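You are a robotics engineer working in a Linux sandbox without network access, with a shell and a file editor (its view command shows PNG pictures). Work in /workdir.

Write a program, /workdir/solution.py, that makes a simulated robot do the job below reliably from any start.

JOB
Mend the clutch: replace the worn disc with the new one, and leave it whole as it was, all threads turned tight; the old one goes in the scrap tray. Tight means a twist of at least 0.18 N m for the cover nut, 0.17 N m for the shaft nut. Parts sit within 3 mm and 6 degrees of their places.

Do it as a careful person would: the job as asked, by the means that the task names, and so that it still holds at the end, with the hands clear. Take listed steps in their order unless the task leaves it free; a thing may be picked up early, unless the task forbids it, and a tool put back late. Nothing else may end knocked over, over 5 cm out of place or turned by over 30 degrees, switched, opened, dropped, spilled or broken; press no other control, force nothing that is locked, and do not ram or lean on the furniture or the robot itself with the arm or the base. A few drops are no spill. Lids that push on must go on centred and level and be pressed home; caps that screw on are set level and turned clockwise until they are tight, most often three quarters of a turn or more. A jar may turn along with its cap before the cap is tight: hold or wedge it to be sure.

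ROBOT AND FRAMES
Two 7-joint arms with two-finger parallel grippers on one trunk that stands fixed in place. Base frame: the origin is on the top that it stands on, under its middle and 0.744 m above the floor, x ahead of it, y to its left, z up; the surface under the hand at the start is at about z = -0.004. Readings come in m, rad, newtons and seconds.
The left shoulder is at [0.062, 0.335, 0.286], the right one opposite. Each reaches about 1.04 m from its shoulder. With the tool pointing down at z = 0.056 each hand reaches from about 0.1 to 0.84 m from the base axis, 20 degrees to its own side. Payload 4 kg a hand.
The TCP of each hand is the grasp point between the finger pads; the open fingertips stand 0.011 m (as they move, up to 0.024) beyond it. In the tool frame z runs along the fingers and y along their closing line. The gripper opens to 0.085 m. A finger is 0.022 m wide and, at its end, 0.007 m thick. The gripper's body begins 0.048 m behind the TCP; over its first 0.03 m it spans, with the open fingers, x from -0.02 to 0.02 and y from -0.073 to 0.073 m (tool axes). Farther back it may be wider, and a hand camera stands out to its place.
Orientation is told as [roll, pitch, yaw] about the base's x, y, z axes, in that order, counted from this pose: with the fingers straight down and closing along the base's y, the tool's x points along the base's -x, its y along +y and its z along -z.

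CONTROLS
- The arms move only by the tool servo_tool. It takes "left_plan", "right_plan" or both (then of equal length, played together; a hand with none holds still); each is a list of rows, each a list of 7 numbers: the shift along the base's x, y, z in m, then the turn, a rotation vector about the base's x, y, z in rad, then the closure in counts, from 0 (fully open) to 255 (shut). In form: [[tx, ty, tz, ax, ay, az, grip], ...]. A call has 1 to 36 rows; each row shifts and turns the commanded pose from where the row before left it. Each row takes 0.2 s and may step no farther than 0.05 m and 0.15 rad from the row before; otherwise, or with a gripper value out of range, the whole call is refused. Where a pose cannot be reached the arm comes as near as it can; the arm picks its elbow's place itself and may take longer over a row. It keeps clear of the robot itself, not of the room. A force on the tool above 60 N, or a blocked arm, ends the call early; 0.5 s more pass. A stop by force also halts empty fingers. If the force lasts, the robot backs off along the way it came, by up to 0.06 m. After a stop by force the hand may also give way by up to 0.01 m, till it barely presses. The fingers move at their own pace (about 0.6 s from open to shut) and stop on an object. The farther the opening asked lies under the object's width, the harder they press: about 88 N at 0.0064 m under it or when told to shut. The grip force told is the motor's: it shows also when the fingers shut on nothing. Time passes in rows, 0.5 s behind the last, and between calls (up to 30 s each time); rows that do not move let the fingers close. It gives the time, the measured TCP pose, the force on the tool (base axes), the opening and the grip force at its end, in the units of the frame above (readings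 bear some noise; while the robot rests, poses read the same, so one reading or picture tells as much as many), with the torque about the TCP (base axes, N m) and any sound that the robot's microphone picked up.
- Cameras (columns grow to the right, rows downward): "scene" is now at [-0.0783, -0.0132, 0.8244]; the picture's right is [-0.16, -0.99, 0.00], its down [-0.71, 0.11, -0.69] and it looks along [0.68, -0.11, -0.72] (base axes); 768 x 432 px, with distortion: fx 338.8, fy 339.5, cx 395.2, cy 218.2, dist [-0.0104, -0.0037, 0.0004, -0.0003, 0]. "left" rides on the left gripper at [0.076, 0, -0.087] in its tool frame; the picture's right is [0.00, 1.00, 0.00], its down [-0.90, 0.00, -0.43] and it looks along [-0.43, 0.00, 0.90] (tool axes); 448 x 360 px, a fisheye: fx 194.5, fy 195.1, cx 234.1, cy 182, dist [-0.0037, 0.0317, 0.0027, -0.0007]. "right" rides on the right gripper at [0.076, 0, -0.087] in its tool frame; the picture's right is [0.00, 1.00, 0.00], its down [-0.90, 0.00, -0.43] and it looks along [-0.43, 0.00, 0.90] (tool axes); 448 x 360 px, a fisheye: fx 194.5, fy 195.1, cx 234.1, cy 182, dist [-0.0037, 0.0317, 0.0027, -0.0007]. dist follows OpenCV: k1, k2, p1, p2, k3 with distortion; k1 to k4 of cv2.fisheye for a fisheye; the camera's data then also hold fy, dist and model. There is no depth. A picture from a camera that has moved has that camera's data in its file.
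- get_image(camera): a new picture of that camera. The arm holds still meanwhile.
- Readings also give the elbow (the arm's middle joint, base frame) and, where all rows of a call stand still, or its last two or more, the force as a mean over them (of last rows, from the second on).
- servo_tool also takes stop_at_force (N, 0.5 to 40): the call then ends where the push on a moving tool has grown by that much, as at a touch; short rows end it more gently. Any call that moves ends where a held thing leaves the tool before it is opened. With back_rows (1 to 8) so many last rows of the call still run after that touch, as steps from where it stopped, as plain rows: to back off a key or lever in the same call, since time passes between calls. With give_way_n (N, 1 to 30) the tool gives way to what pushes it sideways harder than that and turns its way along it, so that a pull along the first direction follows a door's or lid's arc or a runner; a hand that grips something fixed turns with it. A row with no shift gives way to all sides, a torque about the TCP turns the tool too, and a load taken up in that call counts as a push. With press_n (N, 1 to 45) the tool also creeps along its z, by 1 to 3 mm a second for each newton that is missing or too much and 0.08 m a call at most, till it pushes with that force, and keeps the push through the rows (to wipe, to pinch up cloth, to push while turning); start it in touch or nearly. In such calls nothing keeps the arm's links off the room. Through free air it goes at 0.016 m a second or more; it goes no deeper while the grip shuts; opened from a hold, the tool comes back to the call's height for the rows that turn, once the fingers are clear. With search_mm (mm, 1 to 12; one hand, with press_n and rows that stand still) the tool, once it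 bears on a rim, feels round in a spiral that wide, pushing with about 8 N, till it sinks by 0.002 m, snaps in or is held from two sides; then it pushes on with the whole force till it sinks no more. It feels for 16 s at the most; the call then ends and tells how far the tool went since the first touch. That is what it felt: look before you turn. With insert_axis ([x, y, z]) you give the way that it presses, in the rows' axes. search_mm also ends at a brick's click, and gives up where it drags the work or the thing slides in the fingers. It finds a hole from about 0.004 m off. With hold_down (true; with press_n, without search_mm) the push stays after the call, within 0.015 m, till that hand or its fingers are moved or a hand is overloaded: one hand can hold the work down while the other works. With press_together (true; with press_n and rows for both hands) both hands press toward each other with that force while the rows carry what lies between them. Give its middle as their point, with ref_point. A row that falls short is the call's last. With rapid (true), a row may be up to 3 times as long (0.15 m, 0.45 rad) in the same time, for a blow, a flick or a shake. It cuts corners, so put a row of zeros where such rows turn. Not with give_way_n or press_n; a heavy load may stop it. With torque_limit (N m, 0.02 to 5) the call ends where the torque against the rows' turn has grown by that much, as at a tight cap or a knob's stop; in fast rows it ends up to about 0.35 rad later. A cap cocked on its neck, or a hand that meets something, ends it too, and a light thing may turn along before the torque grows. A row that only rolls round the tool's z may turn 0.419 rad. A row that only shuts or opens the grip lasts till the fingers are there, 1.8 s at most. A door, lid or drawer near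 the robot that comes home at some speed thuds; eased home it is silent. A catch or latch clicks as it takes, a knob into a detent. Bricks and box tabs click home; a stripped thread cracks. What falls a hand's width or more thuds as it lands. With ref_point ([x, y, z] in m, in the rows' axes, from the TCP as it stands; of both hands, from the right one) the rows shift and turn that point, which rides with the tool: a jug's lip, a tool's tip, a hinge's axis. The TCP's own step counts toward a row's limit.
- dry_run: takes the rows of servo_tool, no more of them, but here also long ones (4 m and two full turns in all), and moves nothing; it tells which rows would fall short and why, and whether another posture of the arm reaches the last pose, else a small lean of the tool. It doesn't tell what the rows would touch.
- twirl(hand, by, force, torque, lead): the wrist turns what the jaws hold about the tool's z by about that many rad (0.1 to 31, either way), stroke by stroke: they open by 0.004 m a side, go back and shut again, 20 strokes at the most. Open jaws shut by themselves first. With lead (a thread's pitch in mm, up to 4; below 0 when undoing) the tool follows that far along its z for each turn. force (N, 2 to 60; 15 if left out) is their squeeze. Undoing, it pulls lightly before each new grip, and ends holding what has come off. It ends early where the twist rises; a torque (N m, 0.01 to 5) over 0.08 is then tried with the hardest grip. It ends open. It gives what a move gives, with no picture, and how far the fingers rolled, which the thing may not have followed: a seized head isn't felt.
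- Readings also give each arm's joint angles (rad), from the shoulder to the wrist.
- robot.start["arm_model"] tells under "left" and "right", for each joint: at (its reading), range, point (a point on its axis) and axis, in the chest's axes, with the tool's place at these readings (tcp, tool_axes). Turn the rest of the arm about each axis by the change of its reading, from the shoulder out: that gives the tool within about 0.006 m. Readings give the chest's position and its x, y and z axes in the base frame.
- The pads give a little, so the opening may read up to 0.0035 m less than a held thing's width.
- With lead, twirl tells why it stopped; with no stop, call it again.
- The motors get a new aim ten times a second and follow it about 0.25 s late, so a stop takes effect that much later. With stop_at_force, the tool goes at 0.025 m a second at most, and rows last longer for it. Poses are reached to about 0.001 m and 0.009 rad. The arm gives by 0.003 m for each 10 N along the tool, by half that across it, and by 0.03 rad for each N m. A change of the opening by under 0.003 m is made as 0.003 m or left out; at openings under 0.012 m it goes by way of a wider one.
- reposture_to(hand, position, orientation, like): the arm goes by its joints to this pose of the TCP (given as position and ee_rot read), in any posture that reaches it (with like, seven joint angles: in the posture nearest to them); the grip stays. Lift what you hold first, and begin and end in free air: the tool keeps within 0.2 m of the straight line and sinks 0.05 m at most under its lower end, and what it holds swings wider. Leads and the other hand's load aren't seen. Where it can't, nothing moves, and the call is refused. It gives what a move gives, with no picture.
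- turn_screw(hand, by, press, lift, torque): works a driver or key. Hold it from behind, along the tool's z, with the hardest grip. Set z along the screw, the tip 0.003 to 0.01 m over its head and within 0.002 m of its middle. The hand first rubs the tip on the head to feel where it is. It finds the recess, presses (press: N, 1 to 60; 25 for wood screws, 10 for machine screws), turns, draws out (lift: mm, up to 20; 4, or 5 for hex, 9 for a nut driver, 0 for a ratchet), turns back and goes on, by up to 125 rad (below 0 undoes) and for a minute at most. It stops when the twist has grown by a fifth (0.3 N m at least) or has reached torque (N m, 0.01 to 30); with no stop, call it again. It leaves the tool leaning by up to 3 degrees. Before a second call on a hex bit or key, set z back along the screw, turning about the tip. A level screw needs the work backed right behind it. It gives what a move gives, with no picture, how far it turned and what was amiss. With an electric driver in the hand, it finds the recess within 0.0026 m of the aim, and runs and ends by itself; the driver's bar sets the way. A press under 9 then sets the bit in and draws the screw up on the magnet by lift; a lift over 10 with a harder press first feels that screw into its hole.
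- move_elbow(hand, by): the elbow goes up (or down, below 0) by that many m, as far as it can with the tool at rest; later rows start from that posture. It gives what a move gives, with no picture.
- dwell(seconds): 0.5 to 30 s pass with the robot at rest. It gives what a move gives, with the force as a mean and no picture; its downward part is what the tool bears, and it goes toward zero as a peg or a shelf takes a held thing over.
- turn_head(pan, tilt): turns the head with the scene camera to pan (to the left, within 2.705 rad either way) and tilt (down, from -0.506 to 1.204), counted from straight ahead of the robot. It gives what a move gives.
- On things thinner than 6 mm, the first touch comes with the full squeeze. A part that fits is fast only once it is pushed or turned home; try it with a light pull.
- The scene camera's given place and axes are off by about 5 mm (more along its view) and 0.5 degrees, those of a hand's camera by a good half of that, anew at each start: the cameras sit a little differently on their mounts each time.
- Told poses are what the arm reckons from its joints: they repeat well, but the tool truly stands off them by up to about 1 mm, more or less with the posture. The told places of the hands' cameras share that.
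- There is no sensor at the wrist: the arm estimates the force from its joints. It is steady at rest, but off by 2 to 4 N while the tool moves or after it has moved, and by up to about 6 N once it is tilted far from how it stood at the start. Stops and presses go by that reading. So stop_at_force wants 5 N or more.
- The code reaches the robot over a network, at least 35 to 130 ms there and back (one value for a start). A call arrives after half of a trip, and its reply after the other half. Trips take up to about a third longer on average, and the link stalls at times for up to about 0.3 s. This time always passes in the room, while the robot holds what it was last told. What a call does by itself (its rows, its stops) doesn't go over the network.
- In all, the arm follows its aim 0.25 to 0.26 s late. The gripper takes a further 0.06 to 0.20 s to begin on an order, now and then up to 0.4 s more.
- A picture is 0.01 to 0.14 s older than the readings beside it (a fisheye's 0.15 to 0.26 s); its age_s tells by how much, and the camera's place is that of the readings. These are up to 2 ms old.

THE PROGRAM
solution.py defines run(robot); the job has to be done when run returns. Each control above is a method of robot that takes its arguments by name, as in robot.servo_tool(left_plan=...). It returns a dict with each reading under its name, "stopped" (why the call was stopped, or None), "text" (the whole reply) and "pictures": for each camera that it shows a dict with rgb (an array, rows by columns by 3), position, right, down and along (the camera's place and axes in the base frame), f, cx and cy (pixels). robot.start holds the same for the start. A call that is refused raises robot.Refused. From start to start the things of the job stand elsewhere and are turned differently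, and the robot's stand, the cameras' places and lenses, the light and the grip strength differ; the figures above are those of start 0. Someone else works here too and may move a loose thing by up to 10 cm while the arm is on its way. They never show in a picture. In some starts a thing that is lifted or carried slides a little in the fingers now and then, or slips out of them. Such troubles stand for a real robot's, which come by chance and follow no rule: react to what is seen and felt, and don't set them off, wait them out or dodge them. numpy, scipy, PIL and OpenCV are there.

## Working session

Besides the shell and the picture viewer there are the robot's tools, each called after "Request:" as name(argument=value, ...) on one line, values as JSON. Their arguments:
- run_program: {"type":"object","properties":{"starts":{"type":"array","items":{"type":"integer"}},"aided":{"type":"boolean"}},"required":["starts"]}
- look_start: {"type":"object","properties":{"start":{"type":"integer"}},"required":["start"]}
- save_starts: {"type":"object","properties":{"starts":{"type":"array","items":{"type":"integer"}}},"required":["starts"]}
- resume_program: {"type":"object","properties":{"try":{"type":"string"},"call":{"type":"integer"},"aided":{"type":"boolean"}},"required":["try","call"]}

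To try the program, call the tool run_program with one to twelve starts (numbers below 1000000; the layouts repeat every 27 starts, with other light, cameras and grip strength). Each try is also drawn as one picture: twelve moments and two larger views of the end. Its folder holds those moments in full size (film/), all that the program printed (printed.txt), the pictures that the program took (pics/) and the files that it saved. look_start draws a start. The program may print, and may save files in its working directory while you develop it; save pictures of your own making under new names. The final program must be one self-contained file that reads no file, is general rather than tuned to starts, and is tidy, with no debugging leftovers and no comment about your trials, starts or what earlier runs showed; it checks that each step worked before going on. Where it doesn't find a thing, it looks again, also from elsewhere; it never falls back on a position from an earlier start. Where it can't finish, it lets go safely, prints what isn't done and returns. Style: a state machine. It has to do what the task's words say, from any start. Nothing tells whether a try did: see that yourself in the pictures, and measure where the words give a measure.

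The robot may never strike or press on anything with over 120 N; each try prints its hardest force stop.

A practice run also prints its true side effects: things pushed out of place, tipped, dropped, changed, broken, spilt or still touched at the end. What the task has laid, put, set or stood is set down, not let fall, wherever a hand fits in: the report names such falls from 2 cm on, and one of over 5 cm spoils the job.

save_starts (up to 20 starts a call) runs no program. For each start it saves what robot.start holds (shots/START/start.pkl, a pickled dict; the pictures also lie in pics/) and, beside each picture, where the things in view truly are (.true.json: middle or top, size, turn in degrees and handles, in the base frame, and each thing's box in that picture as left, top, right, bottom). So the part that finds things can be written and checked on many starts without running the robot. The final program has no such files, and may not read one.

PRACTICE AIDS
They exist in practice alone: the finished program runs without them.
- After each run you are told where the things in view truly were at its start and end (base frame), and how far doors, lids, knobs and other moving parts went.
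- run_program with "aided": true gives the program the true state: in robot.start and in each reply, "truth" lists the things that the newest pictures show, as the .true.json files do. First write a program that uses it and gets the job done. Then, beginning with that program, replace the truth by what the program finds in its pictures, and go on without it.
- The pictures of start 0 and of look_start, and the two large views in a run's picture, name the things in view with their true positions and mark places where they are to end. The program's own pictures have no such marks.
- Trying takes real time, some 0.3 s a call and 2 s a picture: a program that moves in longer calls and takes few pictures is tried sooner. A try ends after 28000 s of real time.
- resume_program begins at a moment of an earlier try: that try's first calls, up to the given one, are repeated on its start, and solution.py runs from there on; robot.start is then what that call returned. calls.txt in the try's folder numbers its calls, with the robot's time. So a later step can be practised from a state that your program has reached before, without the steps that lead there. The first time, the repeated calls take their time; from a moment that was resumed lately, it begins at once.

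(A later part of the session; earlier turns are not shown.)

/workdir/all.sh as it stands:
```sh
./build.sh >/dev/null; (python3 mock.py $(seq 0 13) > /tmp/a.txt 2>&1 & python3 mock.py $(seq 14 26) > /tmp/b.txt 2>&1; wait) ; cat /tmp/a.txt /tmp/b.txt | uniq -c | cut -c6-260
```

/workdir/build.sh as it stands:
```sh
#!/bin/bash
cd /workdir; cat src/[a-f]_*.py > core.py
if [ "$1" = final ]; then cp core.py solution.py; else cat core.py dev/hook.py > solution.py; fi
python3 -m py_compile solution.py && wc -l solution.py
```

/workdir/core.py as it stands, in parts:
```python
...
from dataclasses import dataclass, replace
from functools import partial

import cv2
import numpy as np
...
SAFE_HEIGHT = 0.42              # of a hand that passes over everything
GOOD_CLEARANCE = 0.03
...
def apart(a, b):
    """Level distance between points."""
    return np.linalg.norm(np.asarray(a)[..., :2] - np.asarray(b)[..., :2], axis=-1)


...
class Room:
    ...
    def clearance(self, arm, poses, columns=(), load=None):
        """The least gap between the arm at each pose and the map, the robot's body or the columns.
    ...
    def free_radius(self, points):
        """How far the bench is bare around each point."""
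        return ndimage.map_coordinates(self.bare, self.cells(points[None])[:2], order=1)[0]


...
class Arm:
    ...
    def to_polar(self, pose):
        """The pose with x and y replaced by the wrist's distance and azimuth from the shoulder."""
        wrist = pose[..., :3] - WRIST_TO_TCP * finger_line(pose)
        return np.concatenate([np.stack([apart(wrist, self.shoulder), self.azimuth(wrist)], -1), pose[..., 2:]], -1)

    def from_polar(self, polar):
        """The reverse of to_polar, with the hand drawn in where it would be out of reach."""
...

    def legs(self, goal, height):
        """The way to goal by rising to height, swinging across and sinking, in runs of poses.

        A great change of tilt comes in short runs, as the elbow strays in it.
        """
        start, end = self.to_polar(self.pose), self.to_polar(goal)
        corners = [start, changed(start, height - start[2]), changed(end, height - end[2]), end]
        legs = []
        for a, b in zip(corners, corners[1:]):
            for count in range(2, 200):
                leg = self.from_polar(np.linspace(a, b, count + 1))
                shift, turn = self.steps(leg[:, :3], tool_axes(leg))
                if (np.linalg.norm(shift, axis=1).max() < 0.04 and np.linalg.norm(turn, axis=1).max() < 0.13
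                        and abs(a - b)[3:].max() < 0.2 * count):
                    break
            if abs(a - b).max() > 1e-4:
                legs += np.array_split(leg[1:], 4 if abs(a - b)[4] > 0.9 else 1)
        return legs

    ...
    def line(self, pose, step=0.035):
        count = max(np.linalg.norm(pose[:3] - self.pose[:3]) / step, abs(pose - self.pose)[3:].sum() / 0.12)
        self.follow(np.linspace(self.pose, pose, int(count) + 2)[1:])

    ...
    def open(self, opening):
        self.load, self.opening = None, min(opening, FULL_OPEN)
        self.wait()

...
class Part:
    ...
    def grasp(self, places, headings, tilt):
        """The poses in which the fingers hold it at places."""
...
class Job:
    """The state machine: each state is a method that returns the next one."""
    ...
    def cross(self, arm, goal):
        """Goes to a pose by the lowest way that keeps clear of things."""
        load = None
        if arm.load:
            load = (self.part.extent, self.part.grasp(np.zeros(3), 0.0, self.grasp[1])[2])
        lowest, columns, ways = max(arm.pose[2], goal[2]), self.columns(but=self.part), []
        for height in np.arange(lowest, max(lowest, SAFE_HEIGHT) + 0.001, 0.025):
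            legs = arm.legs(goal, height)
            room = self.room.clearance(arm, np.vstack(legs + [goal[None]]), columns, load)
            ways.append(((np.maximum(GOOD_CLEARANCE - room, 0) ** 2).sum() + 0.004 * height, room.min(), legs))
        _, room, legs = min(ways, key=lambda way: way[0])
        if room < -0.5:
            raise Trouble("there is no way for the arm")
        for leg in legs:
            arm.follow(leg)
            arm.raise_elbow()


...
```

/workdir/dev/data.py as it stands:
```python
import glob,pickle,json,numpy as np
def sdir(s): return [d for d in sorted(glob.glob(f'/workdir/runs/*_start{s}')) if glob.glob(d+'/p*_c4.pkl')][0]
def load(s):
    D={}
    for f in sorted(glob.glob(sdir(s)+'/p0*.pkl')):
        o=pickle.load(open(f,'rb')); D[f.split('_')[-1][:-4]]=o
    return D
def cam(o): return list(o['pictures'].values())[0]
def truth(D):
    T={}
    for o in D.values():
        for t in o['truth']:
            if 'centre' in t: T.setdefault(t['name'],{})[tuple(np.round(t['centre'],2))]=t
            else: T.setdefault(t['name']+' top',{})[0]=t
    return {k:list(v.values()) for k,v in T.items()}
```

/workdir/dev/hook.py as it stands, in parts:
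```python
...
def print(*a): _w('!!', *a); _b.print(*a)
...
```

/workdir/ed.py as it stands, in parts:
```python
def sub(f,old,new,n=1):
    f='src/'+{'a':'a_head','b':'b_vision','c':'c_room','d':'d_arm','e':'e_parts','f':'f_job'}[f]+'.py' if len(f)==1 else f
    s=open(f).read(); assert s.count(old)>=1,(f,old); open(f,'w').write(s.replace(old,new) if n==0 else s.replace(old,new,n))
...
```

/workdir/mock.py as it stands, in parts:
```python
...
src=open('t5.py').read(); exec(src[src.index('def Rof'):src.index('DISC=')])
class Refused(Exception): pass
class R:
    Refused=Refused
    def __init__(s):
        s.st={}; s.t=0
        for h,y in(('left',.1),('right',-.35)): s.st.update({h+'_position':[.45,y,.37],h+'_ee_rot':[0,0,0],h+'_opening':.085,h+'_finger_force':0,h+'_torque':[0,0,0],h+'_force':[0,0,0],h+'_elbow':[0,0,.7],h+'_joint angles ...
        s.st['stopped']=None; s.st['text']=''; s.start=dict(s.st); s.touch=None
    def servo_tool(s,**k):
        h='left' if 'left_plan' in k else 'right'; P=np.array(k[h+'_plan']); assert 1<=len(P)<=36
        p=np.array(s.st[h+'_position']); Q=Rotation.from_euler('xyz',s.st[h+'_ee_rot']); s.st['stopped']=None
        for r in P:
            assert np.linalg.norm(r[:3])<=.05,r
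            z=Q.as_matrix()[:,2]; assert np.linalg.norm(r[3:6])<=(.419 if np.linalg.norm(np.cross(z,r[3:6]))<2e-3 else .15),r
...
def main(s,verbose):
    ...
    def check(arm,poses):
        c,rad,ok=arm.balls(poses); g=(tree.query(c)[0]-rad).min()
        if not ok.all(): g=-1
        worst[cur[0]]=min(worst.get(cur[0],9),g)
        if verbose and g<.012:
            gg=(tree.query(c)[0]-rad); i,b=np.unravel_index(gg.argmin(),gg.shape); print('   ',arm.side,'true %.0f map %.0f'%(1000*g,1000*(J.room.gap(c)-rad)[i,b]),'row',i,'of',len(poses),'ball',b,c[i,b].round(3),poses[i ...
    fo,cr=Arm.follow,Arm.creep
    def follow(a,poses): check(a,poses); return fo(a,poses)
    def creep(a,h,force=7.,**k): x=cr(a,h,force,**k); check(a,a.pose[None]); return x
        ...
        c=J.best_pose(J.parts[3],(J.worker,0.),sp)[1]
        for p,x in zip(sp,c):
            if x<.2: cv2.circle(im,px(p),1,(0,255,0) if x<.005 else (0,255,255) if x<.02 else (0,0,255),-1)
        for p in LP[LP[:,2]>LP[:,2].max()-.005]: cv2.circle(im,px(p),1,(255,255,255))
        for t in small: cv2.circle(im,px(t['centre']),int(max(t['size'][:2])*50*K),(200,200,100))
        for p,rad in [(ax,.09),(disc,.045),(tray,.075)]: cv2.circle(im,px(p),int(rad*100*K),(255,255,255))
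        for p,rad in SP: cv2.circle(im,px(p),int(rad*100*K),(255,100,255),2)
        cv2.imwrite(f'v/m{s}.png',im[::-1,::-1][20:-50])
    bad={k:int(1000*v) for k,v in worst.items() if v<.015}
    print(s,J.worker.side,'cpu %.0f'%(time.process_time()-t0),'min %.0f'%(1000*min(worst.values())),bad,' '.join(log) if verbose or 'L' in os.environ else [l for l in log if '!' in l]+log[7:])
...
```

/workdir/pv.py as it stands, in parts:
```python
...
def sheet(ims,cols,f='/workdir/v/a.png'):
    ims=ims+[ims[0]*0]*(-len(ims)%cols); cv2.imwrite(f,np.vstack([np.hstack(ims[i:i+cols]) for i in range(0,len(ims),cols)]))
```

View /workdir/v/a.png

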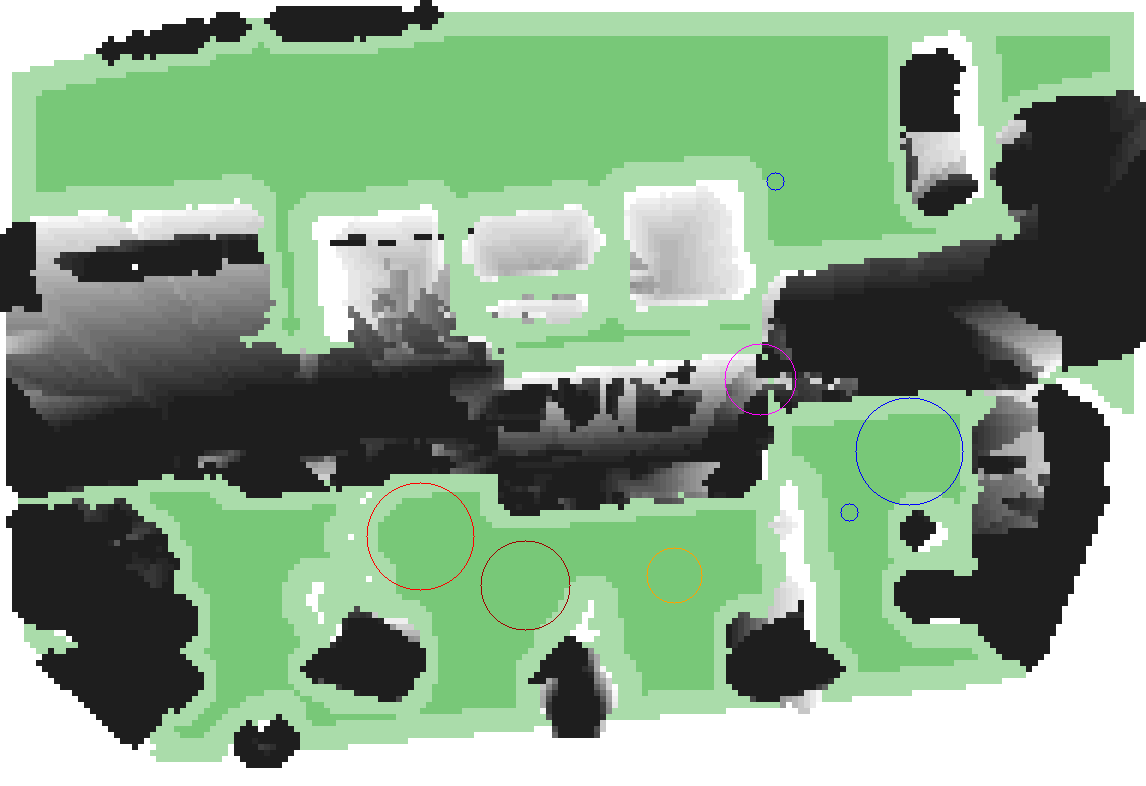

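```bash
cd /workdir && cp solution.py solution_041.py && cat > solution.py <<'E'
def run(robot):
    s = robot.start
    print(s["text"][:900])
    robot.get_image(camera="scene")
    robot.get_image(camera="right")
    robot.dwell(seconds=1.0)
    robot.get_image(camera="scene")
E
```

```text
(no output)
```

Request:
resume_program(try="041_start187", call=584)

```text
start 187: the program ran to its end; ended at 1018 s after 4 calls; force stops 0; side effects: kit box leaflet was pushed out of place; tension set leaflet was pushed out of place; picture: runs/042_start187/film.png
truly, at the start (base frame, m): new disc middle [0.197, -0.173, 0.011], turned -34.0 degrees; clutch cover middle [0.262, 0.259, 0.072], turned -84.0 degrees; belt pulley middle [0.262, 0.259, 0.117], turned -84.0 degrees; cover nut middle [0.255, 0.338, 0.065], turned -84.0 degrees; cover nut middle [0.27, 0.181, 0.065], turned -84.0 degrees; shaft nut middle [0.262, 0.259, 0.137], turned 83.0 degrees; scrap tray top [0.175, 0.076, 0.004], turned -161.0 degrees; leaflet middle [0.44, -0.095, 0.136], turned 96.0 degrees; leaflet middle [0.468, 0.35, 0.136], turned -84.0 degrees; scrap tray middle [0.175, 0.076, 0.011], turned -161.0 degrees; eyelet bar middle [0.645, 0.056, 0.01], turned 96.0 degrees
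truly, at the end (base frame, m): new disc middle [0.263, 0.26, 0.046], turned 108.0 degrees; clutch spring middle [0.263, 0.259, 0.066], turned -83.0 degrees; clutch cover middle [0.522, -0.313, 0.025], turned -99.0 degrees; spacer collar middle [0.861, -0.34, 0.006], turned -153.0 degrees; belt pulley middle [0.261, 0.44, 0.009], turned -95.0 degrees; cover nut middle [0.14, -0.079, 0.01], turned -135.0 degrees; cover nut middle [0.3, -0.46, 0.01], turned -70.0 degrees; shaft nut middle [0.201, -0.059, 0.008], turned 154.0 degrees; worn disc middle [0.175, 0.075, 0.015], turned -51.0 degrees; scrap tray top [0.175, 0.076, 0.004], turned -161.0 degrees; square mast middle [0.215, 0.737, 0.115], turned -84.0 degrees; leaflet middle [0.472, 0.793, 0.136], turned 96.0 degrees; felt washer middle [0.695, -0.256, 0.019], turned 96.0 degrees; leaflet middle [0.72, -0.567, 0.136], turned -112.0 degrees; mast block middle [0.215, 0.737, 0.014], turned -84.0 degrees; overlock cone middle [0.101, 0.766, 0.046], turned -84.0 degrees
time_s: 1016.1
left_position: [0.2792, 0.8188, 0.4201]
left_ee_rot: [-0.004, 0.3, -1.993]
left_force: [1.1, 1.8, -0.6]
left_torque: [-0.19, 0.18, 0.05]
left_opening: 0.0851
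left_finger_force: 0.0
left_joint angles: [-0.819, 0.33, 0.517, 1.171, -0.202, 1.382, 0.147]
left_elbow: [0.151, 0.436, 0.683]
right_position: [0.5361, -0.341, 0.3918]
right_ee_rot: [-0.009, 0.0, 2.59]
right_force: [0.3, 1.4, 0.1]
right_torque: [-0.13, -0.02, -0.21]
right_opening: 0.0328
right_finger_force: 0.0
right_joint angles: [0.009, 0.393, 0.066, 1.093, -0.033, 1.653, -0.501]
right_elbow: [0.222, -0.3341, 0.6741]
right joints allow a turn about the tool's z of: [2.793, -3.84]
chest position: [-0.0001, 0.0001, 0.2857]
chest axes: [[1.0, 0.0001, 0.0], [-0.0001, 1.0, 0.0], [0.0, 0.0, 1.0]]
head pan, tilt: [0.0, 1.148]
stopped in row 20 (right hand): the held thing left the tool; the commanded pose is now the measur
```

```bash
cd /workdir && cp solution_041.py solution.py; ls runs | tail -2
```

```text
041_start187
042_start187
```

```bash
cd /workdir && ls runs/042_start187/pics | tail -8; python3 - <<'E'
import glob,cv2,numpy as np
fs=sorted(glob.glob('/workdir/runs/042_start187/pics/*scene.png'),key=lambda f:int(f.split('/')[-1].split('_')[0]))[-2:]
print(fs); cv2.imwrite('/workdir/v/a.png',np.hstack([cv2.imread(f) for f in fs]))
E
```

```text
639_scene.json
639_scene.png
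640_right.json
640_right.png
642_scene.json
642_scene.png
['/workdir/runs/042_start187/pics/639_scene.png', '/workdir/runs/042_start187/pics/642_scene.png']
```

View /workdir/v/a.png

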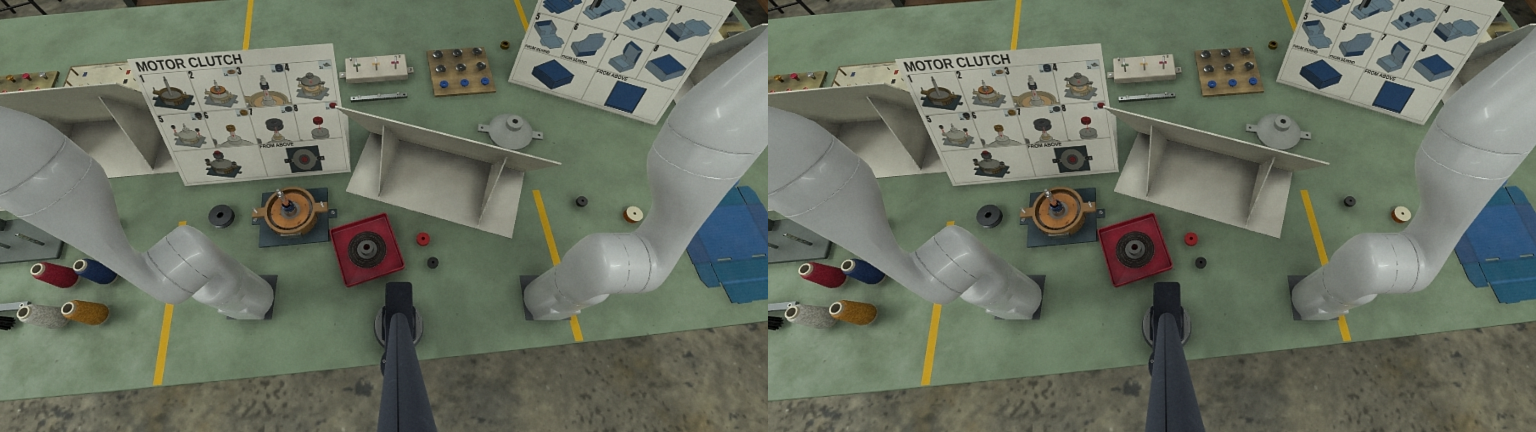

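```bash
cd /workdir && python3 - <<'E'
s=open('/workdir/mock.py').read()
s=s.replace("    def follow(a,poses): check(a,poses); return fo(a,poses)",
"""    PATHS=[]
    def follow(a,poses):
        check(a,poses)
        if a.load: PATHS.append((J.part.name,np.vstack([a.pose,poses])))
        return fo(a,poses)""")
s=s.replace("    bad={k:int","""    if 'P' in os.environ:
        D={}; exec(open('pv.py').read(),D); im=D['drawroom'](J.room,[(ax,.09,(0,0,255)),(disc,.047,(0,160,255)),(tray,.075,(0,0,160))]+[(p,rad,(255,0,255)) for p,rad in SP],k=3)
        px=lambda p:(int((.95-p[1])*300+1),int((1.15-p[0])*300+1)); L=H=O=0; hi={}
        for nm,P in PATHS:
            for a,b in zip(P,P[1:]):
                d=np.linalg.norm((a-b)[:3]); over=J.room.free_radius(b[None,:3])[0]<.02; L+=d; H+=d*(b[2]>.26); O+=d*over
                if b[2]>.26: hi[nm[:7]]=1
                cv2.line(im,px(a),px(b),(0,0,255) if b[2]>.26 else (255,80,0),1)
        cv2.putText(im,str(s),(5,25),0,.8,(255,0,255),2); cv2.imwrite(f'v/p{s}.png',im); print(s,'carried %.2f high %.2f over %.2f'%(L,H,O),list(hi)); return
    bad={k:int""")
open('/workdir/mock.py','w').write(s)
E
P=1 bash all.sh; ./build.sh final; python3 - <<'E'
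exec(open('/workdir/pv.py').read())
sheet([cv2.imread(f'/workdir/v/p{s}.png') for s in (7,21,25,0,2,5)],3)
E
```

```text
 1 0 carried 7.22 high 0.00 over 0.00 []
 1 1 carried 7.36 high 0.00 over 0.00 []
 1 2 carried 7.66 high 0.00 over 0.00 []
 1 3 carried 7.38 high 0.00 over 0.00 []
 1 4 carried 7.30 high 0.00 over 0.00 []
 1 5 carried 7.56 high 0.00 over 0.00 []
 1 6 carried 7.50 high 0.00 over 0.00 []
 1 7 carried 12.78 high 7.25 over 0.57 ['pulley', 'spacer', 'cover n', 'cover', 'spring', 'worn di', 'new dis']
 1 8 carried 7.31 high 0.00 over 0.00 []
 1 10 carried 7.75 high 0.00 over 0.00 []
 1 11 carried 7.75 high 0.00 over 0.00 []
 1 12 carried 7.57 high 0.00 over 0.00 []
 1 13 carried 7.37 high 0.00 over 0.00 []
 1 14 carried 7.84 high 0.00 over 0.00 []
 1 15 carried 7.33 high 0.00 over 0.00 []
 1 16 carried 8.62 high 0.99 over 0.00 ['cover n']
 1 17 carried 8.02 high 1.20 over 0.56 ['cover n']
 1 18 carried 7.53 high 0.45 over 0.00 ['cover']
 1 19 carried 6.93 high 0.00 over 0.00 []
 1 20 carried 6.54 high 0.00 over 0.00 []
 1 21 carried 12.18 high 5.79 over 0.83 ['pulley', 'cover n', 'cover', 'spring', 'worn di', 'new dis']
 1 22 carried 8.13 high 1.32 over 0.00 ['shaft n', 'cover n']
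 1 23 carried 7.95 high 0.00 over 0.00 []
 1 24 carried 8.11 high 0.00 over 0.00 []
 1 25 carried 14.84 high 9.67 over 3.16 ['shaft n', 'pulley', 'spacer', 'cover n', 'cover', 'spring', 'new dis']
 1 26 carried 7.85 high 0.64 over 0.00 ['cover n']
1644 solution.py
```

View /workdir/v/a.png

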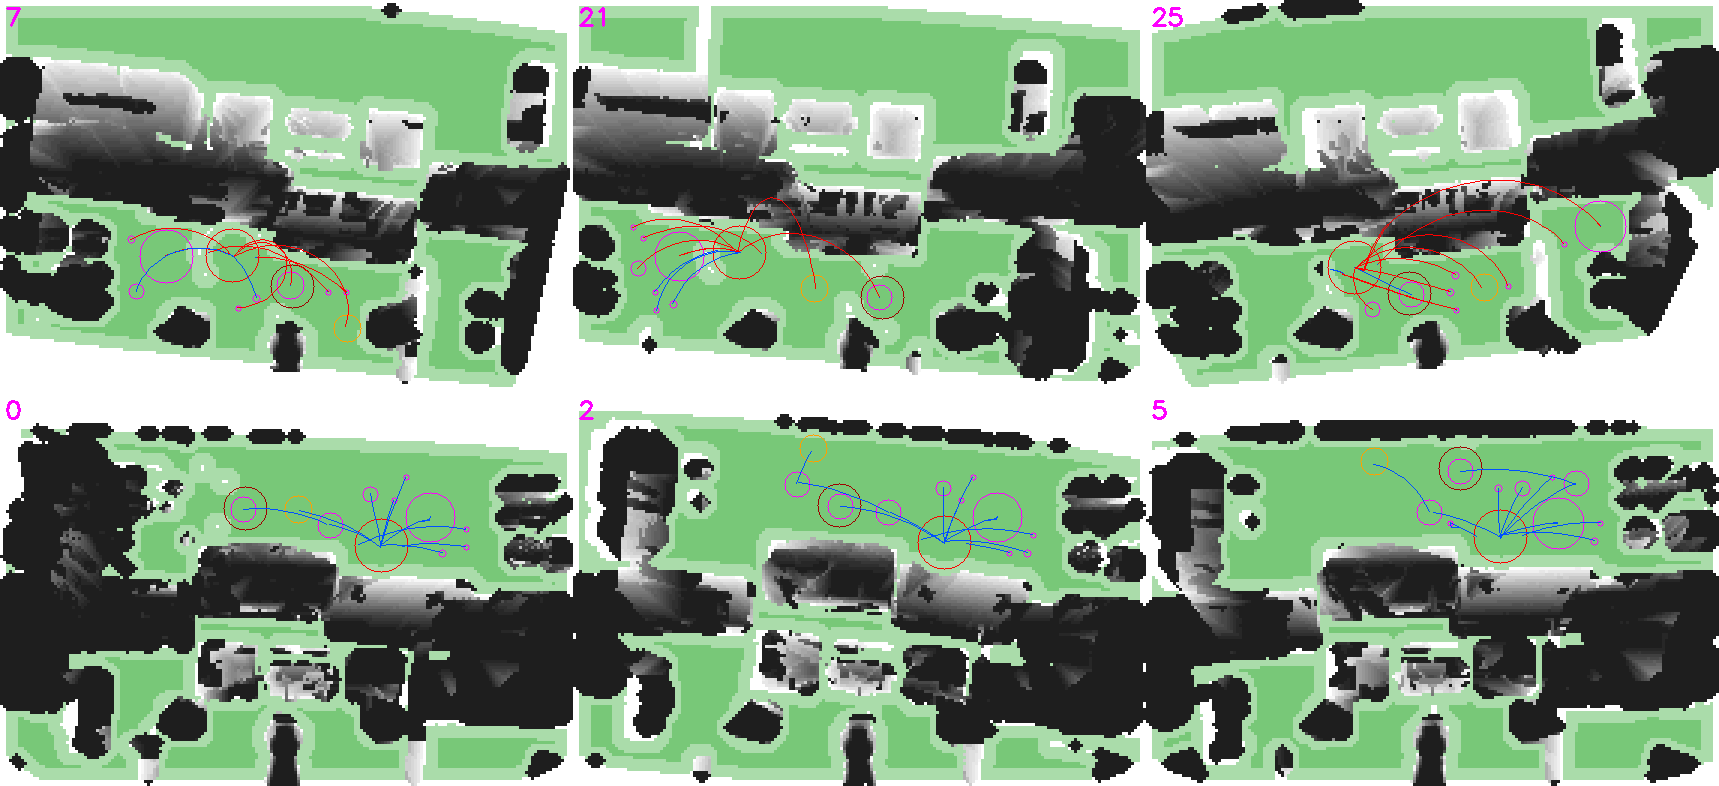

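```bash
cd /workdir && cat drops.py | head -30; cat dev/exp4.py; for r in 020 031 035 036 041; do for d in runs/${r}_start*; do n=$(grep -c "slipped" $d/printed.txt); [ $n -gt 0 ] && echo "${d#runs/}: $(grep -E 'slipped' $d/printed.txt | sed 's/: it slipped out of the fingers//' | tr '\n' ',') $(grep -c 'Not done' $d/printed.txt)"; done; done
```

```text
import re,sys,glob
for f in sorted(sum([glob.glob(f'runs/{a}*/log.txt') for a in sys.argv[1:]],[])):
    L=open(f).read().split('\n'); print(f, re.findall(r'size \S+ (\[.*?\])','\n'.join(L))[-1:])
    for i,l in enumerate(L):
        if 'slipped out' not in l: continue
        pos=re.findall(r'> \[(.*?)\]',L[i-1]); T=''; fails=[]; end='?'; views=0
        for m in L[i+1:]:
            t=re.search(r'T(\[.*?\]) y\S+ (t\S+)',m)
            if 'seen_in_hand' in m: end='OK'; break
            if 'give_up' in m: end='LOST'; break
            if t and views<3: T=t[1]+t[2]
            if ' pic ' in m: views+=1
            if m.startswith('!!'): fails.append(m.split(': ')[1][:22])
        T=T or ''.join(re.findall(r'T(\[.*?\]) y\S+ (t\S+)',L[i-1])[0]) if 'T[' in L[i-1] or T else ''
        print(' ',L[i-1].split()[0],l[3:].split(':')[0],'' if 'DROP' in L[i-2] else 'REAL',[int(float(x)) for x in pos[0].split()],'->',T,end,'v%d'%views,fails or '')

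_rng = np.random.default_rng(int(_time.time() * 1000) % 2**31); _I = {'left': None, 'count': {}}
_th = Job.take_hold
def _take_hold(self, part, arm, tilt):
    _th(self, part, arm, tilt); key = (id(part), self.agenda[0][1]); n = _I['count'][key] = _I['count'].get(key, 0) + 1
    p = _P.get(part.name, _P['*']) * (n <= 2) * (self.failures < 4)
    _I['left'] = int(_rng.integers(1, 16)) if _rng.random() < p else None; _I['z'] = arm.tcp[2]
Job.take_hold = _take_hold
def _inject(name, k):
    J = _J[0]
    if name != 'servo_tool' or _I['left'] is None or not J.arm.load: return
    key = J.arm.side + '_plan'
    if key not in k: return
    P = np.array(k[key]); z = J.arm.tcp[2] + np.cumsum(P[:, 2])
    if 'stop_at_force' in k and P[0, 2] < 0: _I['left'] = None; return
    for i in range(len(P)):
        if np.linalg.norm(P[i, :3]) > .002 and z[i] > _I['z'] + .02: _I['left'] -= .5 if 'stop_at_force' in k else 1
        if _I['left'] <= 0:
            P = np.vstack([P[:i + 3], np.zeros((3, 7))])[:i + 3]; P[i:, 6] = 255 * (1 - (J.part.width + .007) / FULL_OPEN); k[key] = P.tolist(); _I['left'] = None
            _w('  DROP', J.part.name, _mm(J.arm.tcp + P[:i + 1, :3].sum(0))); return
020_start35: take_off cover, 1
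020_start49: take_off worn disc, 1
020_start53: fit pulley, 0
031_start83: take_off shaft nut,pick_up spacer, 0
031_start84: park spacer, 0
031_start88: take_off cover, 0
031_start97: park worn disc, 0
035_start139: fit cover nut,turn_over cover nut, 1
035_start156: fit cover nut, 0
041_start165: take_off cover, 0
041_start166: fit pulley, 0
041_start167: park cover,fit shaft nut, 0
041_start169: park spring, 0
041_start172: park spacer,pick_up spacer, 0
041_start179: take_off spacer,take_off spacer,fit shaft nut, 0
041_start187: park cover,pick_up spacer,park spacer, 1
```

```bash
cd /workdir && cat ed.py && python3 - <<'E'
exec(open('/workdir/ed.py').read())
sub('d','''    def legs(self, goal, height):
        """The way to goal by rising to height, swinging across and sinking, in runs of poses.

        A great change of tilt comes in short runs, as the elbow strays in it.
        """''','''    def legs(self, goal, height, shortcut=0.0):
        """The way to goal by rising to height, swinging across and sinking, in runs of poses.

        A shortcut of one makes the swing straight. A great change of tilt comes in short runs,
        as the elbow strays in it.
        """''')
sub('d','''                leg = self.from_polar(np.linspace(a, b, count + 1))
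''','''                leg = self.from_polar(np.linspace(a, b, count + 1))
                if a is corners[1]:
                    leg += shortcut * (np.linspace(leg[0], leg[-1], count + 1) - leg)
''')
sub('f','''        """Goes to a pose by the lowest way that keeps clear of things."""
        load = None
        if arm.load:
            load = (self.part.extent, self.part.grasp(np.zeros(3), 0.0, self.grasp[1])[2])
        lowest, columns, ways = max(arm.pose[2], goal[2]), self.columns(but=self.part), []
        for height in np.arange(lowest, max(lowest, SAFE_HEIGHT) + 0.001, 0.025):
            legs = arm.legs(goal, height)
            room = self.room.clearance(arm, np.vstack(legs + [goal[None]]), columns, load)
            ways.append(((np.maximum(GOOD_CLEARANCE - room, 0) ** 2).sum() + 0.004 * height, room.min(), legs))
''','''        """Goes to a pose by the lowest way that keeps clear of things; with a load, over bare bench if it can."""
        load = None
        if arm.load:
            load = (self.part.extent, self.part.grasp(np.zeros(3), 0.0, self.grasp[1])[2])
        lowest, columns, ways = max(arm.pose[2], goal[2]), self.columns(but=self.part), []
        heights = np.arange(lowest, max(lowest, SAFE_HEIGHT) + 0.001, 0.025)
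        for height, shortcut in product(heights, (0.0, 0.5, 1.0, 1.5) if load else (0.0,)):
            legs = arm.legs(goal, height, shortcut)
            poses = np.vstack(legs + [goal[None]])
            room = self.room.clearance(arm, poses, columns, load)
            cost = (np.maximum(GOOD_CLEARANCE - room, 0) ** 2).sum() + 0.004 * height + 0.0001 * shortcut
            if load:
                cost += 0.01 * apart(poses[1:], poses[:-1]) @ (self.room.free_radius(poses[1:]) < 0.02)
            ways.append((cost, room.min(), legs))
''')
sub('a','from functools import partial\n','from functools import partial\nfrom itertools import product\n')
E
./build.sh; time P=1 python3 mock.py 7 21 25 16 17 22; python3 mock.py 7 21 25;  python3 - <<'E'
exec(open('/workdir/pv.py').read())
sheet([cv2.imread(f'/workdir/v/p{s}.png') for s in (7,21,25,16,17,22)],3)
E
```

```text
def sub(f,old,new,n=1):
    f='src/'+{'a':'a_head','b':'b_vision','c':'c_room','d':'d_arm','e':'e_parts','f':'f_job'}[f]+'.py' if len(f)==1 else f
    s=open(f).read(); assert s.count(old)>=1,(f,old); open(f,'w').write(s.replace(old,new) if n==0 else s.replace(old,new,n))
def between(f,a,b,new):
    f='src/'+{'a':'a_head','b':'b_vision','c':'c_room','d':'d_arm','e':'e_parts','f':'f_job'}[f]+'.py' if len(f)==1 else f
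    s=open(f).read(); i=s.index(a); j=s.index(b,i) if b else len(s); open(f,'w').write(s[:i]+new+s[j:])
1751 solution.pyTraceback (most recent call last):
  File "/workdir/mock.py", line 122, in <module>
    for s in (map(int,sys.argv[1:]) if len(sys.argv)>1 else range(27)): main(s,'V' in os.environ)
                                                                        ~~~~^^^^^^^^^^^^^^^^^^^^^
  File "/workdir/mock.py", line 87, in main
    try: st=st()
            ~~^^
  File "<string>", line 1067, in park
  File "<string>", line 1622, in travel
  File "<string>", line 1642, in cross
  File "<string>", line 393, in free_radius
  File "<string>", line 365, in cells
ValueError: operands could not be broadcast together with shapes (1,14,6) (3,) 

real	0m1.428s
user	0m1.503s
sys	0m0.094s
Traceback (most recent call last):
  File "/workdir/mock.py", line 122, in <module>
    for s in (map(int,sys.argv[1:]) if len(sys.argv)>1 else range(27)): main(s,'V' in os.environ)
                                                                        ~~~~^^^^^^^^^^^^^^^^^^^^^
  File "/workdir/mock.py", line 87, in main
    try: st=st()
            ~~^^
  File "<string>", line 1067, in park
  File "<string>", line 1622, in travel
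  File "<string>", line 1642, in cross
  File "<string>", line 393, in free_radius
  File "<string>", line 365, in cells
ValueError: operands could not be broadcast together with shapes (1,14,6) (3,) 
```

View /workdir/v/a.png

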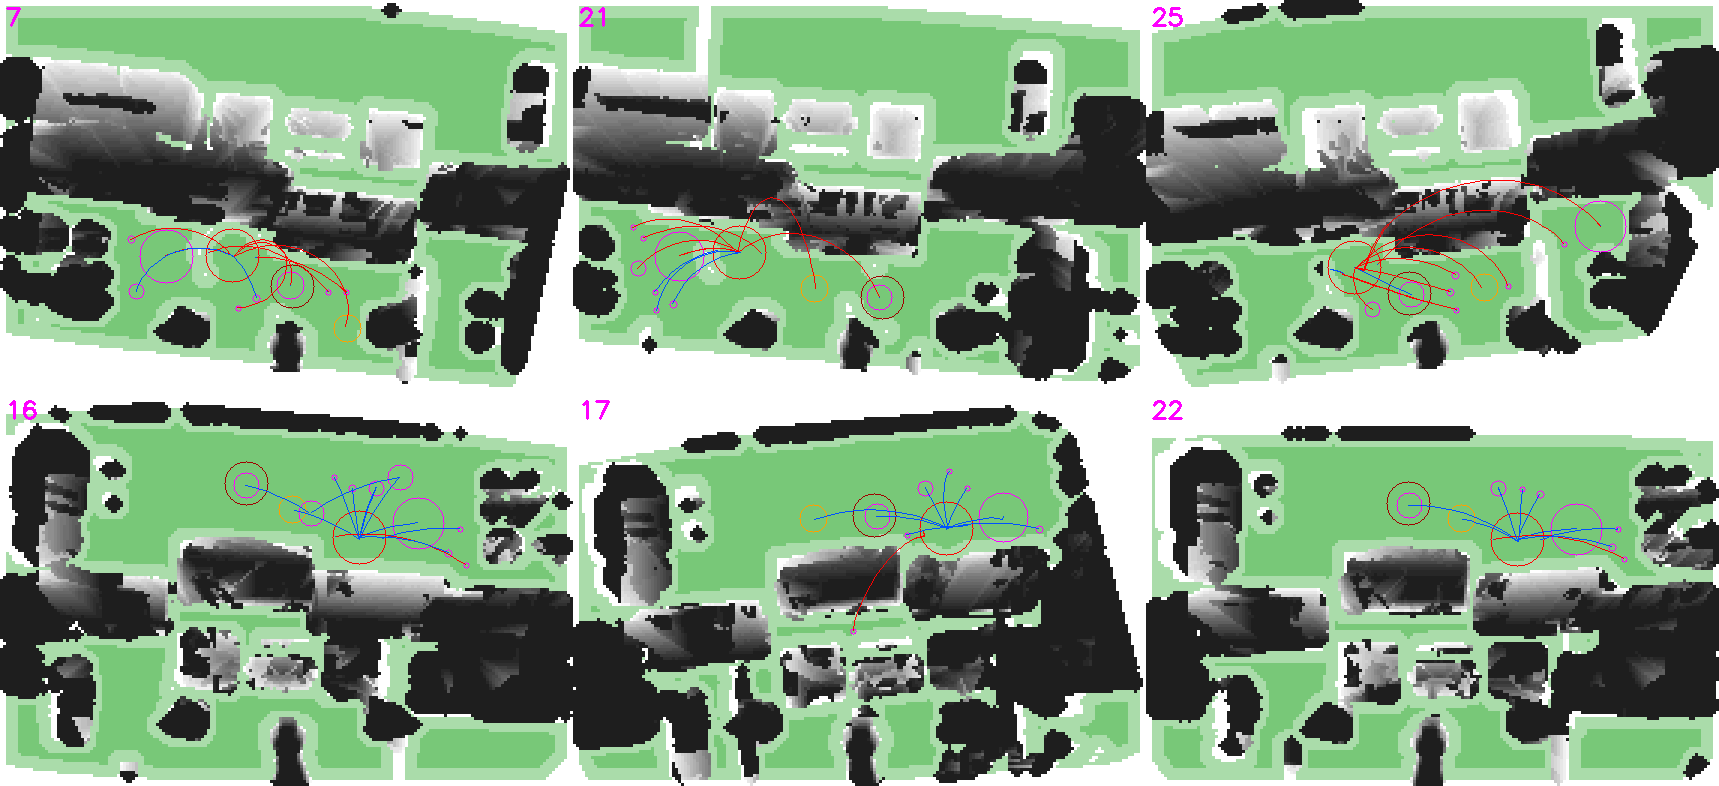

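```bash
cd /workdir && sed -i 's/self.room.free_radius(poses\[1:\]) < 0.02/self.room.free_radius(poses[1:, :3]) < 0.02/' src/f_job.py && ./build.sh; time P=1 python3 mock.py 7 21 25 16 17 22; python3 mock.py 7 21 25;  python3 - <<'E'
exec(open('/workdir/pv.py').read())
sheet([cv2.imread(f'/workdir/v/p{s}.png') for s in (7,21,25)],3)
E
```

```text
1751 solution.py
7 carried 8.95 high 0.84 over 0.00 ['new dis', 'cover n']
21 carried 9.66 high 1.84 over 0.09 ['pulley', 'worn di', 'new dis']
25 carried 13.39 high 7.77 over 0.37 ['shaft n', 'pulley', 'cover n', 'cover', 'spring', 'new dis']
16 carried 8.62 high 0.99 over 0.00 ['cover n']
17 carried 7.98 high 1.16 over 0.48 ['cover n']
22 carried 8.13 high 1.32 over 0.00 ['shaft n', 'cover n']
7 left cpu 5 min 39 {} ['worn disL0.5@0.20,-0.01']
21 left cpu 9 min 50 {} ['worn disL0.5@0.16,-0.07']
25 right cpu 5 min 44 {} ['worn disR0.5@0.17,0.07']
real	0m51.868s
user	0m50.241s
sys	0m1.318s
```

View /workdir/v/a.png

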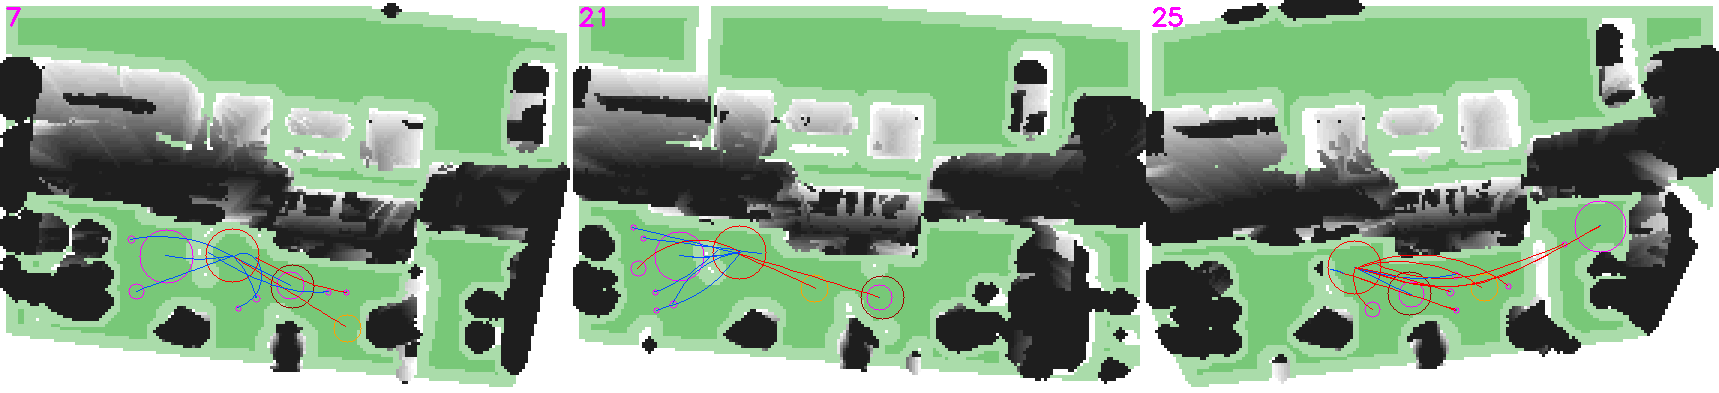

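```bash
cd /workdir && cat > /tmp/h.py <<'E'
import sys,os
src=open('/workdir/mock.py').read()
src=src.replace("class Refused(Exception): pass","""class Refused(Exception): pass
_cross=Job.cross
def cross(self,arm,goal):
    if arm.load:
        load=(self.part.extent,self.part.grasp(np.zeros(3),0.,self.grasp[1])[2]); lo=max(arm.pose[2],goal[2]); col=self.columns(but=self.part); out=[]
        for h in np.arange(lo,.421,.025):
            out.append(max(self.room.clearance(arm,np.vstack(arm.legs(goal,h,sc)+[goal[None]]),col,load).min() for sc in(0,.5,1,1.5)))
        tops=[]; fo=arm.follow; arm.follow=lambda p:(tops.append((p[:,2].max(),arm.to_polar(p)[:,0].min(),abs(np.diff(arm.to_polar(np.vstack([arm.pose,p]))[:,1])).max())),fo(p)); _cross(self,arm,goal); del arm.follow
        t=np.array(tops)
        if t[:,0].max()>lo+.03 or t[:,1].min()<.13: builtins.print('  ',self.part.name,'lo %.2f took %.2f r %.2f daz %.2f'%(lo,t[:,0].max(),t[:,1].min(),t[:,2].max()),[int(1000*o) for o in out])
    else: _cross(self,arm,goal)
Job.cross=cross""")
exec(src)
E
python3 /tmp/h.py 7 21 25 16 22
```

```text
   shaft nut lo 0.18 took 0.23 r 0.25 daz 0.05 [7, 19, 32, 38, 37, 36, 38, 37, 37, 38]
   pulley lo 0.17 took 0.22 r 0.21 daz 0.10 [7, 17, 17, 17, 17, 17, 17, 17, 17, 17]
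   spacer lo 0.18 took 0.23 r 0.21 daz 0.16 [7, 19, 24, 24, 24, 24, 24, 24, 24, 24]
   cover nut lo 0.11 took 0.21 r 0.25 daz 0.15 [-24, -24, -8, 7, 11, 11, 12, 11, 11, 12, 11, 12, 12]
   cover nut lo 0.11 took 0.26 r 0.33 daz 0.11 [1, 1, 1, 1, 1, 5, 16, 16, 16, 16, 16, 16, 16]
   spring lo 0.18 took 0.23 r 0.18 daz 0.05 [-22, 19, 32, 44, 40, 38, 44, 42, 40, 44]
   worn disc lo 0.18 took 0.23 r 0.19 daz 0.05 [7, 19, 32, 43, 40, 38, 43, 42, 40, 43]
   new disc lo 0.19 took 0.29 r 0.24 daz 0.07 [5, 6, 7, 12, 12, 12, 12, 12, 12, 12]
   cover nut lo 0.19 took 0.26 r 0.33 daz 0.11 [1, 1, 7, 16, 16, 16, 16, 16, 16, 16]
   spacer lo 0.18 took 0.23 r 0.21 daz 0.16 [12, 12, 12, 12, 12, 12, 12, 12, 12, 12]
7 left cpu 8 min 39 {} ['worn disL0.5@0.20,-0.01']
   shaft nut lo 0.17 took 0.22 r 0.26 daz 0.13 [7, 19, 31, 32, 31, 31, 32, 32, 31, 32, 32]
   pulley lo 0.17 took 0.32 r 0.25 daz 0.11 [7, 19, 30, 30, 30, 30, 30, 30, 30, 30, 30]
   spacer lo 0.17 took 0.22 r 0.15 daz 0.22 [7, 19, 26, 26, 26, 26, 26, 26, 26, 26, 26]
   cover nut lo 0.11 took 0.18 r 0.28 daz 0.06 [2, 6, 6, 8, 6, 6, 8, 7, 6, 8, 7, 8, 8]
   cover nut lo 0.11 took 0.26 r 0.25 daz 0.12 [-28, -23, -11, 13, 12, 11, 13, 12, 12, 13, 12, 13, 13]
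   cover lo 0.20 took 0.25 r 0.26 daz 0.12 [7, 19, 26, 26, 26, 26, 26, 26, 26]
   spring lo 0.17 took 0.22 r 0.26 daz 0.06 [7, 19, 30, 30, 30, 30, 30, 30, 30, 30, 30]
   worn disc lo 0.17 took 0.27 r 0.14 daz 0.25 [-22, -20, 13, 19, 27, 27, 27, 27, 27, 27]
   new disc lo 0.18 took 0.28 r 0.06 daz 0.51 [-40, -22, -21, -17, 12, 12, 12, 12, 12, 12]
   cover nut lo 0.18 took 0.26 r 0.25 daz 0.12 [12, 33, 33, 33, 33, 33, 33, 33, 33, 33]
   spacer lo 0.17 took 0.22 r 0.15 daz 0.22 [12, 12, 12, 12, 12, 12, 12, 12, 12, 12]
   pulley lo 0.17 took 0.32 r 0.25 daz 0.11 [12, 12, 12, 12, 12, 12, 12, 12, 12, 12]
21 left cpu 11 min 50 {} ['worn disL0.5@0.16,-0.07']
   shaft nut lo 0.18 took 0.28 r 0.30 daz 0.01 [7, 10, 11, 22, 27, 27, 29, 28, 26, 26]
   pulley lo 0.17 took 0.30 r 0.52 daz 0.00 [7, 13, 13, 13, 16, 16, 16, 16, 16, 16]
   spacer lo 0.18 took 0.23 r 0.34 daz 0.04 [1, 12, 21, 27, 27, 27, 27, 27, 27, 27]
   cover nut lo 0.11 took 0.29 r 0.26 daz 0.01 [-28, -27, -13, -13, -13, -13, -13, -13, -13, -13, -13, -13, -13]
   cover nut lo 0.11 took 0.26 r 0.22 daz 0.14 [-26, -26, -26, -26, -7, 3, 4, 3, 3, 4, 3, 4, 4]
   cover lo 0.21 took 0.39 r 0.20 daz 0.15 [-8, 0, 0, 0, 0, 0, 0, 0, 0]
   spring lo 0.18 took 0.35 r 0.27 daz 0.05 [-25, 0, 0, 0, 0, 0, 18, 28, 28, 28]
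   worn disc lo 0.18 took 0.23 r 0.28 daz 0.01 [7, 19, 25, 25, 25, 25, 25, 25, 25, 25]
   new disc lo 0.19 took 0.36 r 0.32 daz 0.03 [-12, -12, -12, -12, -8, 0, 12, 12, 12, 12]
   spring lo 0.18 took 0.36 r 0.27 daz 0.05 [-25, 0, 0, 0, 0, 0, 12, 12, 12, 12]
   cover lo 0.22 took 0.39 r 0.20 daz 0.15 [-3, -1, -1, -1, -1, -1, -1, -1, -1]
   cover nut lo 0.19 took 0.26 r 0.22 daz 0.14 [-26, -4, 12, 25, 26, 26, 26, 26, 26, 26]
   cover nut lo 0.19 took 0.29 r 0.26 daz 0.01 [-11, -11, -11, -11, -11, -11, -11, -11, -11, -11]
   spacer lo 0.18 took 0.23 r 0.34 daz 0.04 [2, 12, 12, 12, 12, 12, 12, 12, 12, 12]
   pulley lo 0.18 took 0.30 r 0.52 daz 0.00 [12, 12, 12, 12, 12, 12, 12, 12, 12, 12]
   shaft nut lo 0.18 took 0.28 r 0.30 daz 0.01 [10, 10, 12, 12, 12, 12, 12, 12, 12, 12]
25 right cpu 8 min 44 {} ['worn disR0.5@0.17,0.07']
   shaft nut lo 0.18 took 0.23 r 0.59 daz 0.06 [7, 19, 32, 44, 40, 38, 44, 42, 40, 35]
   pulley lo 0.17 took 0.22 r 0.52 daz 0.02 [7, 19, 32, 44, 40, 38, 44, 42, 40, 44]
   spacer lo 0.18 took 0.23 r 0.52 daz 0.00 [7, 19, 32, 44, 40, 38, 44, 42, 40, 44]
   cover nut lo 0.11 took 0.18 r 0.61 daz 0.04 [1, 2, 2, 3, 2, 2, 3, 2, 2, 3, 2, 2, 2]
   cover nut lo 0.11 took 0.28 r 0.58 daz 0.06 [-32, -27, -15, 2, 1, 1, 2, 1, 1, 2, 1, 1, 1]
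   spring lo 0.18 took 0.23 r 0.47 daz 0.01 [7, 19, 32, 44, 40, 38, 44, 42, 40, 44]
   worn disc lo 0.18 took 0.23 r 0.47 daz 0.03 [7, 19, 32, 44, 40, 38, 44, 42, 40, 44]
   cover nut lo 0.19 took 0.29 r 0.58 daz 0.06 [7, 7, 11, 11, 11, 11, 11, 11, 11, 11]
16 right cpu 18 min 35 {} ['worn disR0.5@0.87,-0.38', 'worn disR0.5@0.75,-0.08', 'worn disL0.4@0.85,0.13']
   shaft nut lo 0.17 took 0.27 r 0.61 daz 0.04 [7, 12, 12, 19, 24, 24, 24, 24, 24, 24, 24]
   pulley lo 0.17 took 0.22 r 0.51 daz 0.01 [7, 19, 32, 44, 40, 38, 44, 42, 40, 44, 42]
   spacer lo 0.17 took 0.22 r 0.51 daz 0.02 [7, 19, 32, 44, 40, 38, 44, 42, 40, 44]
   cover nut lo 0.11 took 0.18 r 0.60 daz 0.03 [1, 1, 1, 2, 1, 1, 2, 1, 1, 2, 1, 2, 1]
   cover nut lo 0.11 took 0.28 r 0.62 daz 0.06 [-33, -27, -15, -4, -4, -1, 2, 2, 2, 2, 2, 2, 1]
   spring lo 0.17 took 0.22 r 0.46 daz 0.01 [7, 19, 32, 44, 40, 38, 44, 42, 40, 44]
   worn disc lo 0.18 took 0.23 r 0.46 daz 0.05 [7, 19, 32, 44, 40, 38, 44, 42, 40, 44]
   cover nut lo 0.18 took 0.28 r 0.62 daz 0.06 [-4, -4, 0, 16, 16, 16, 16, 16, 16, 16]
   shaft nut lo 0.18 took 0.25 r 0.61 daz 0.04 [12, 12, 12, 12, 12, 12, 12, 12, 12, 12]
22 right cpu 6 min 42 {} ['worn disR0.5@0.78,0.08']
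```

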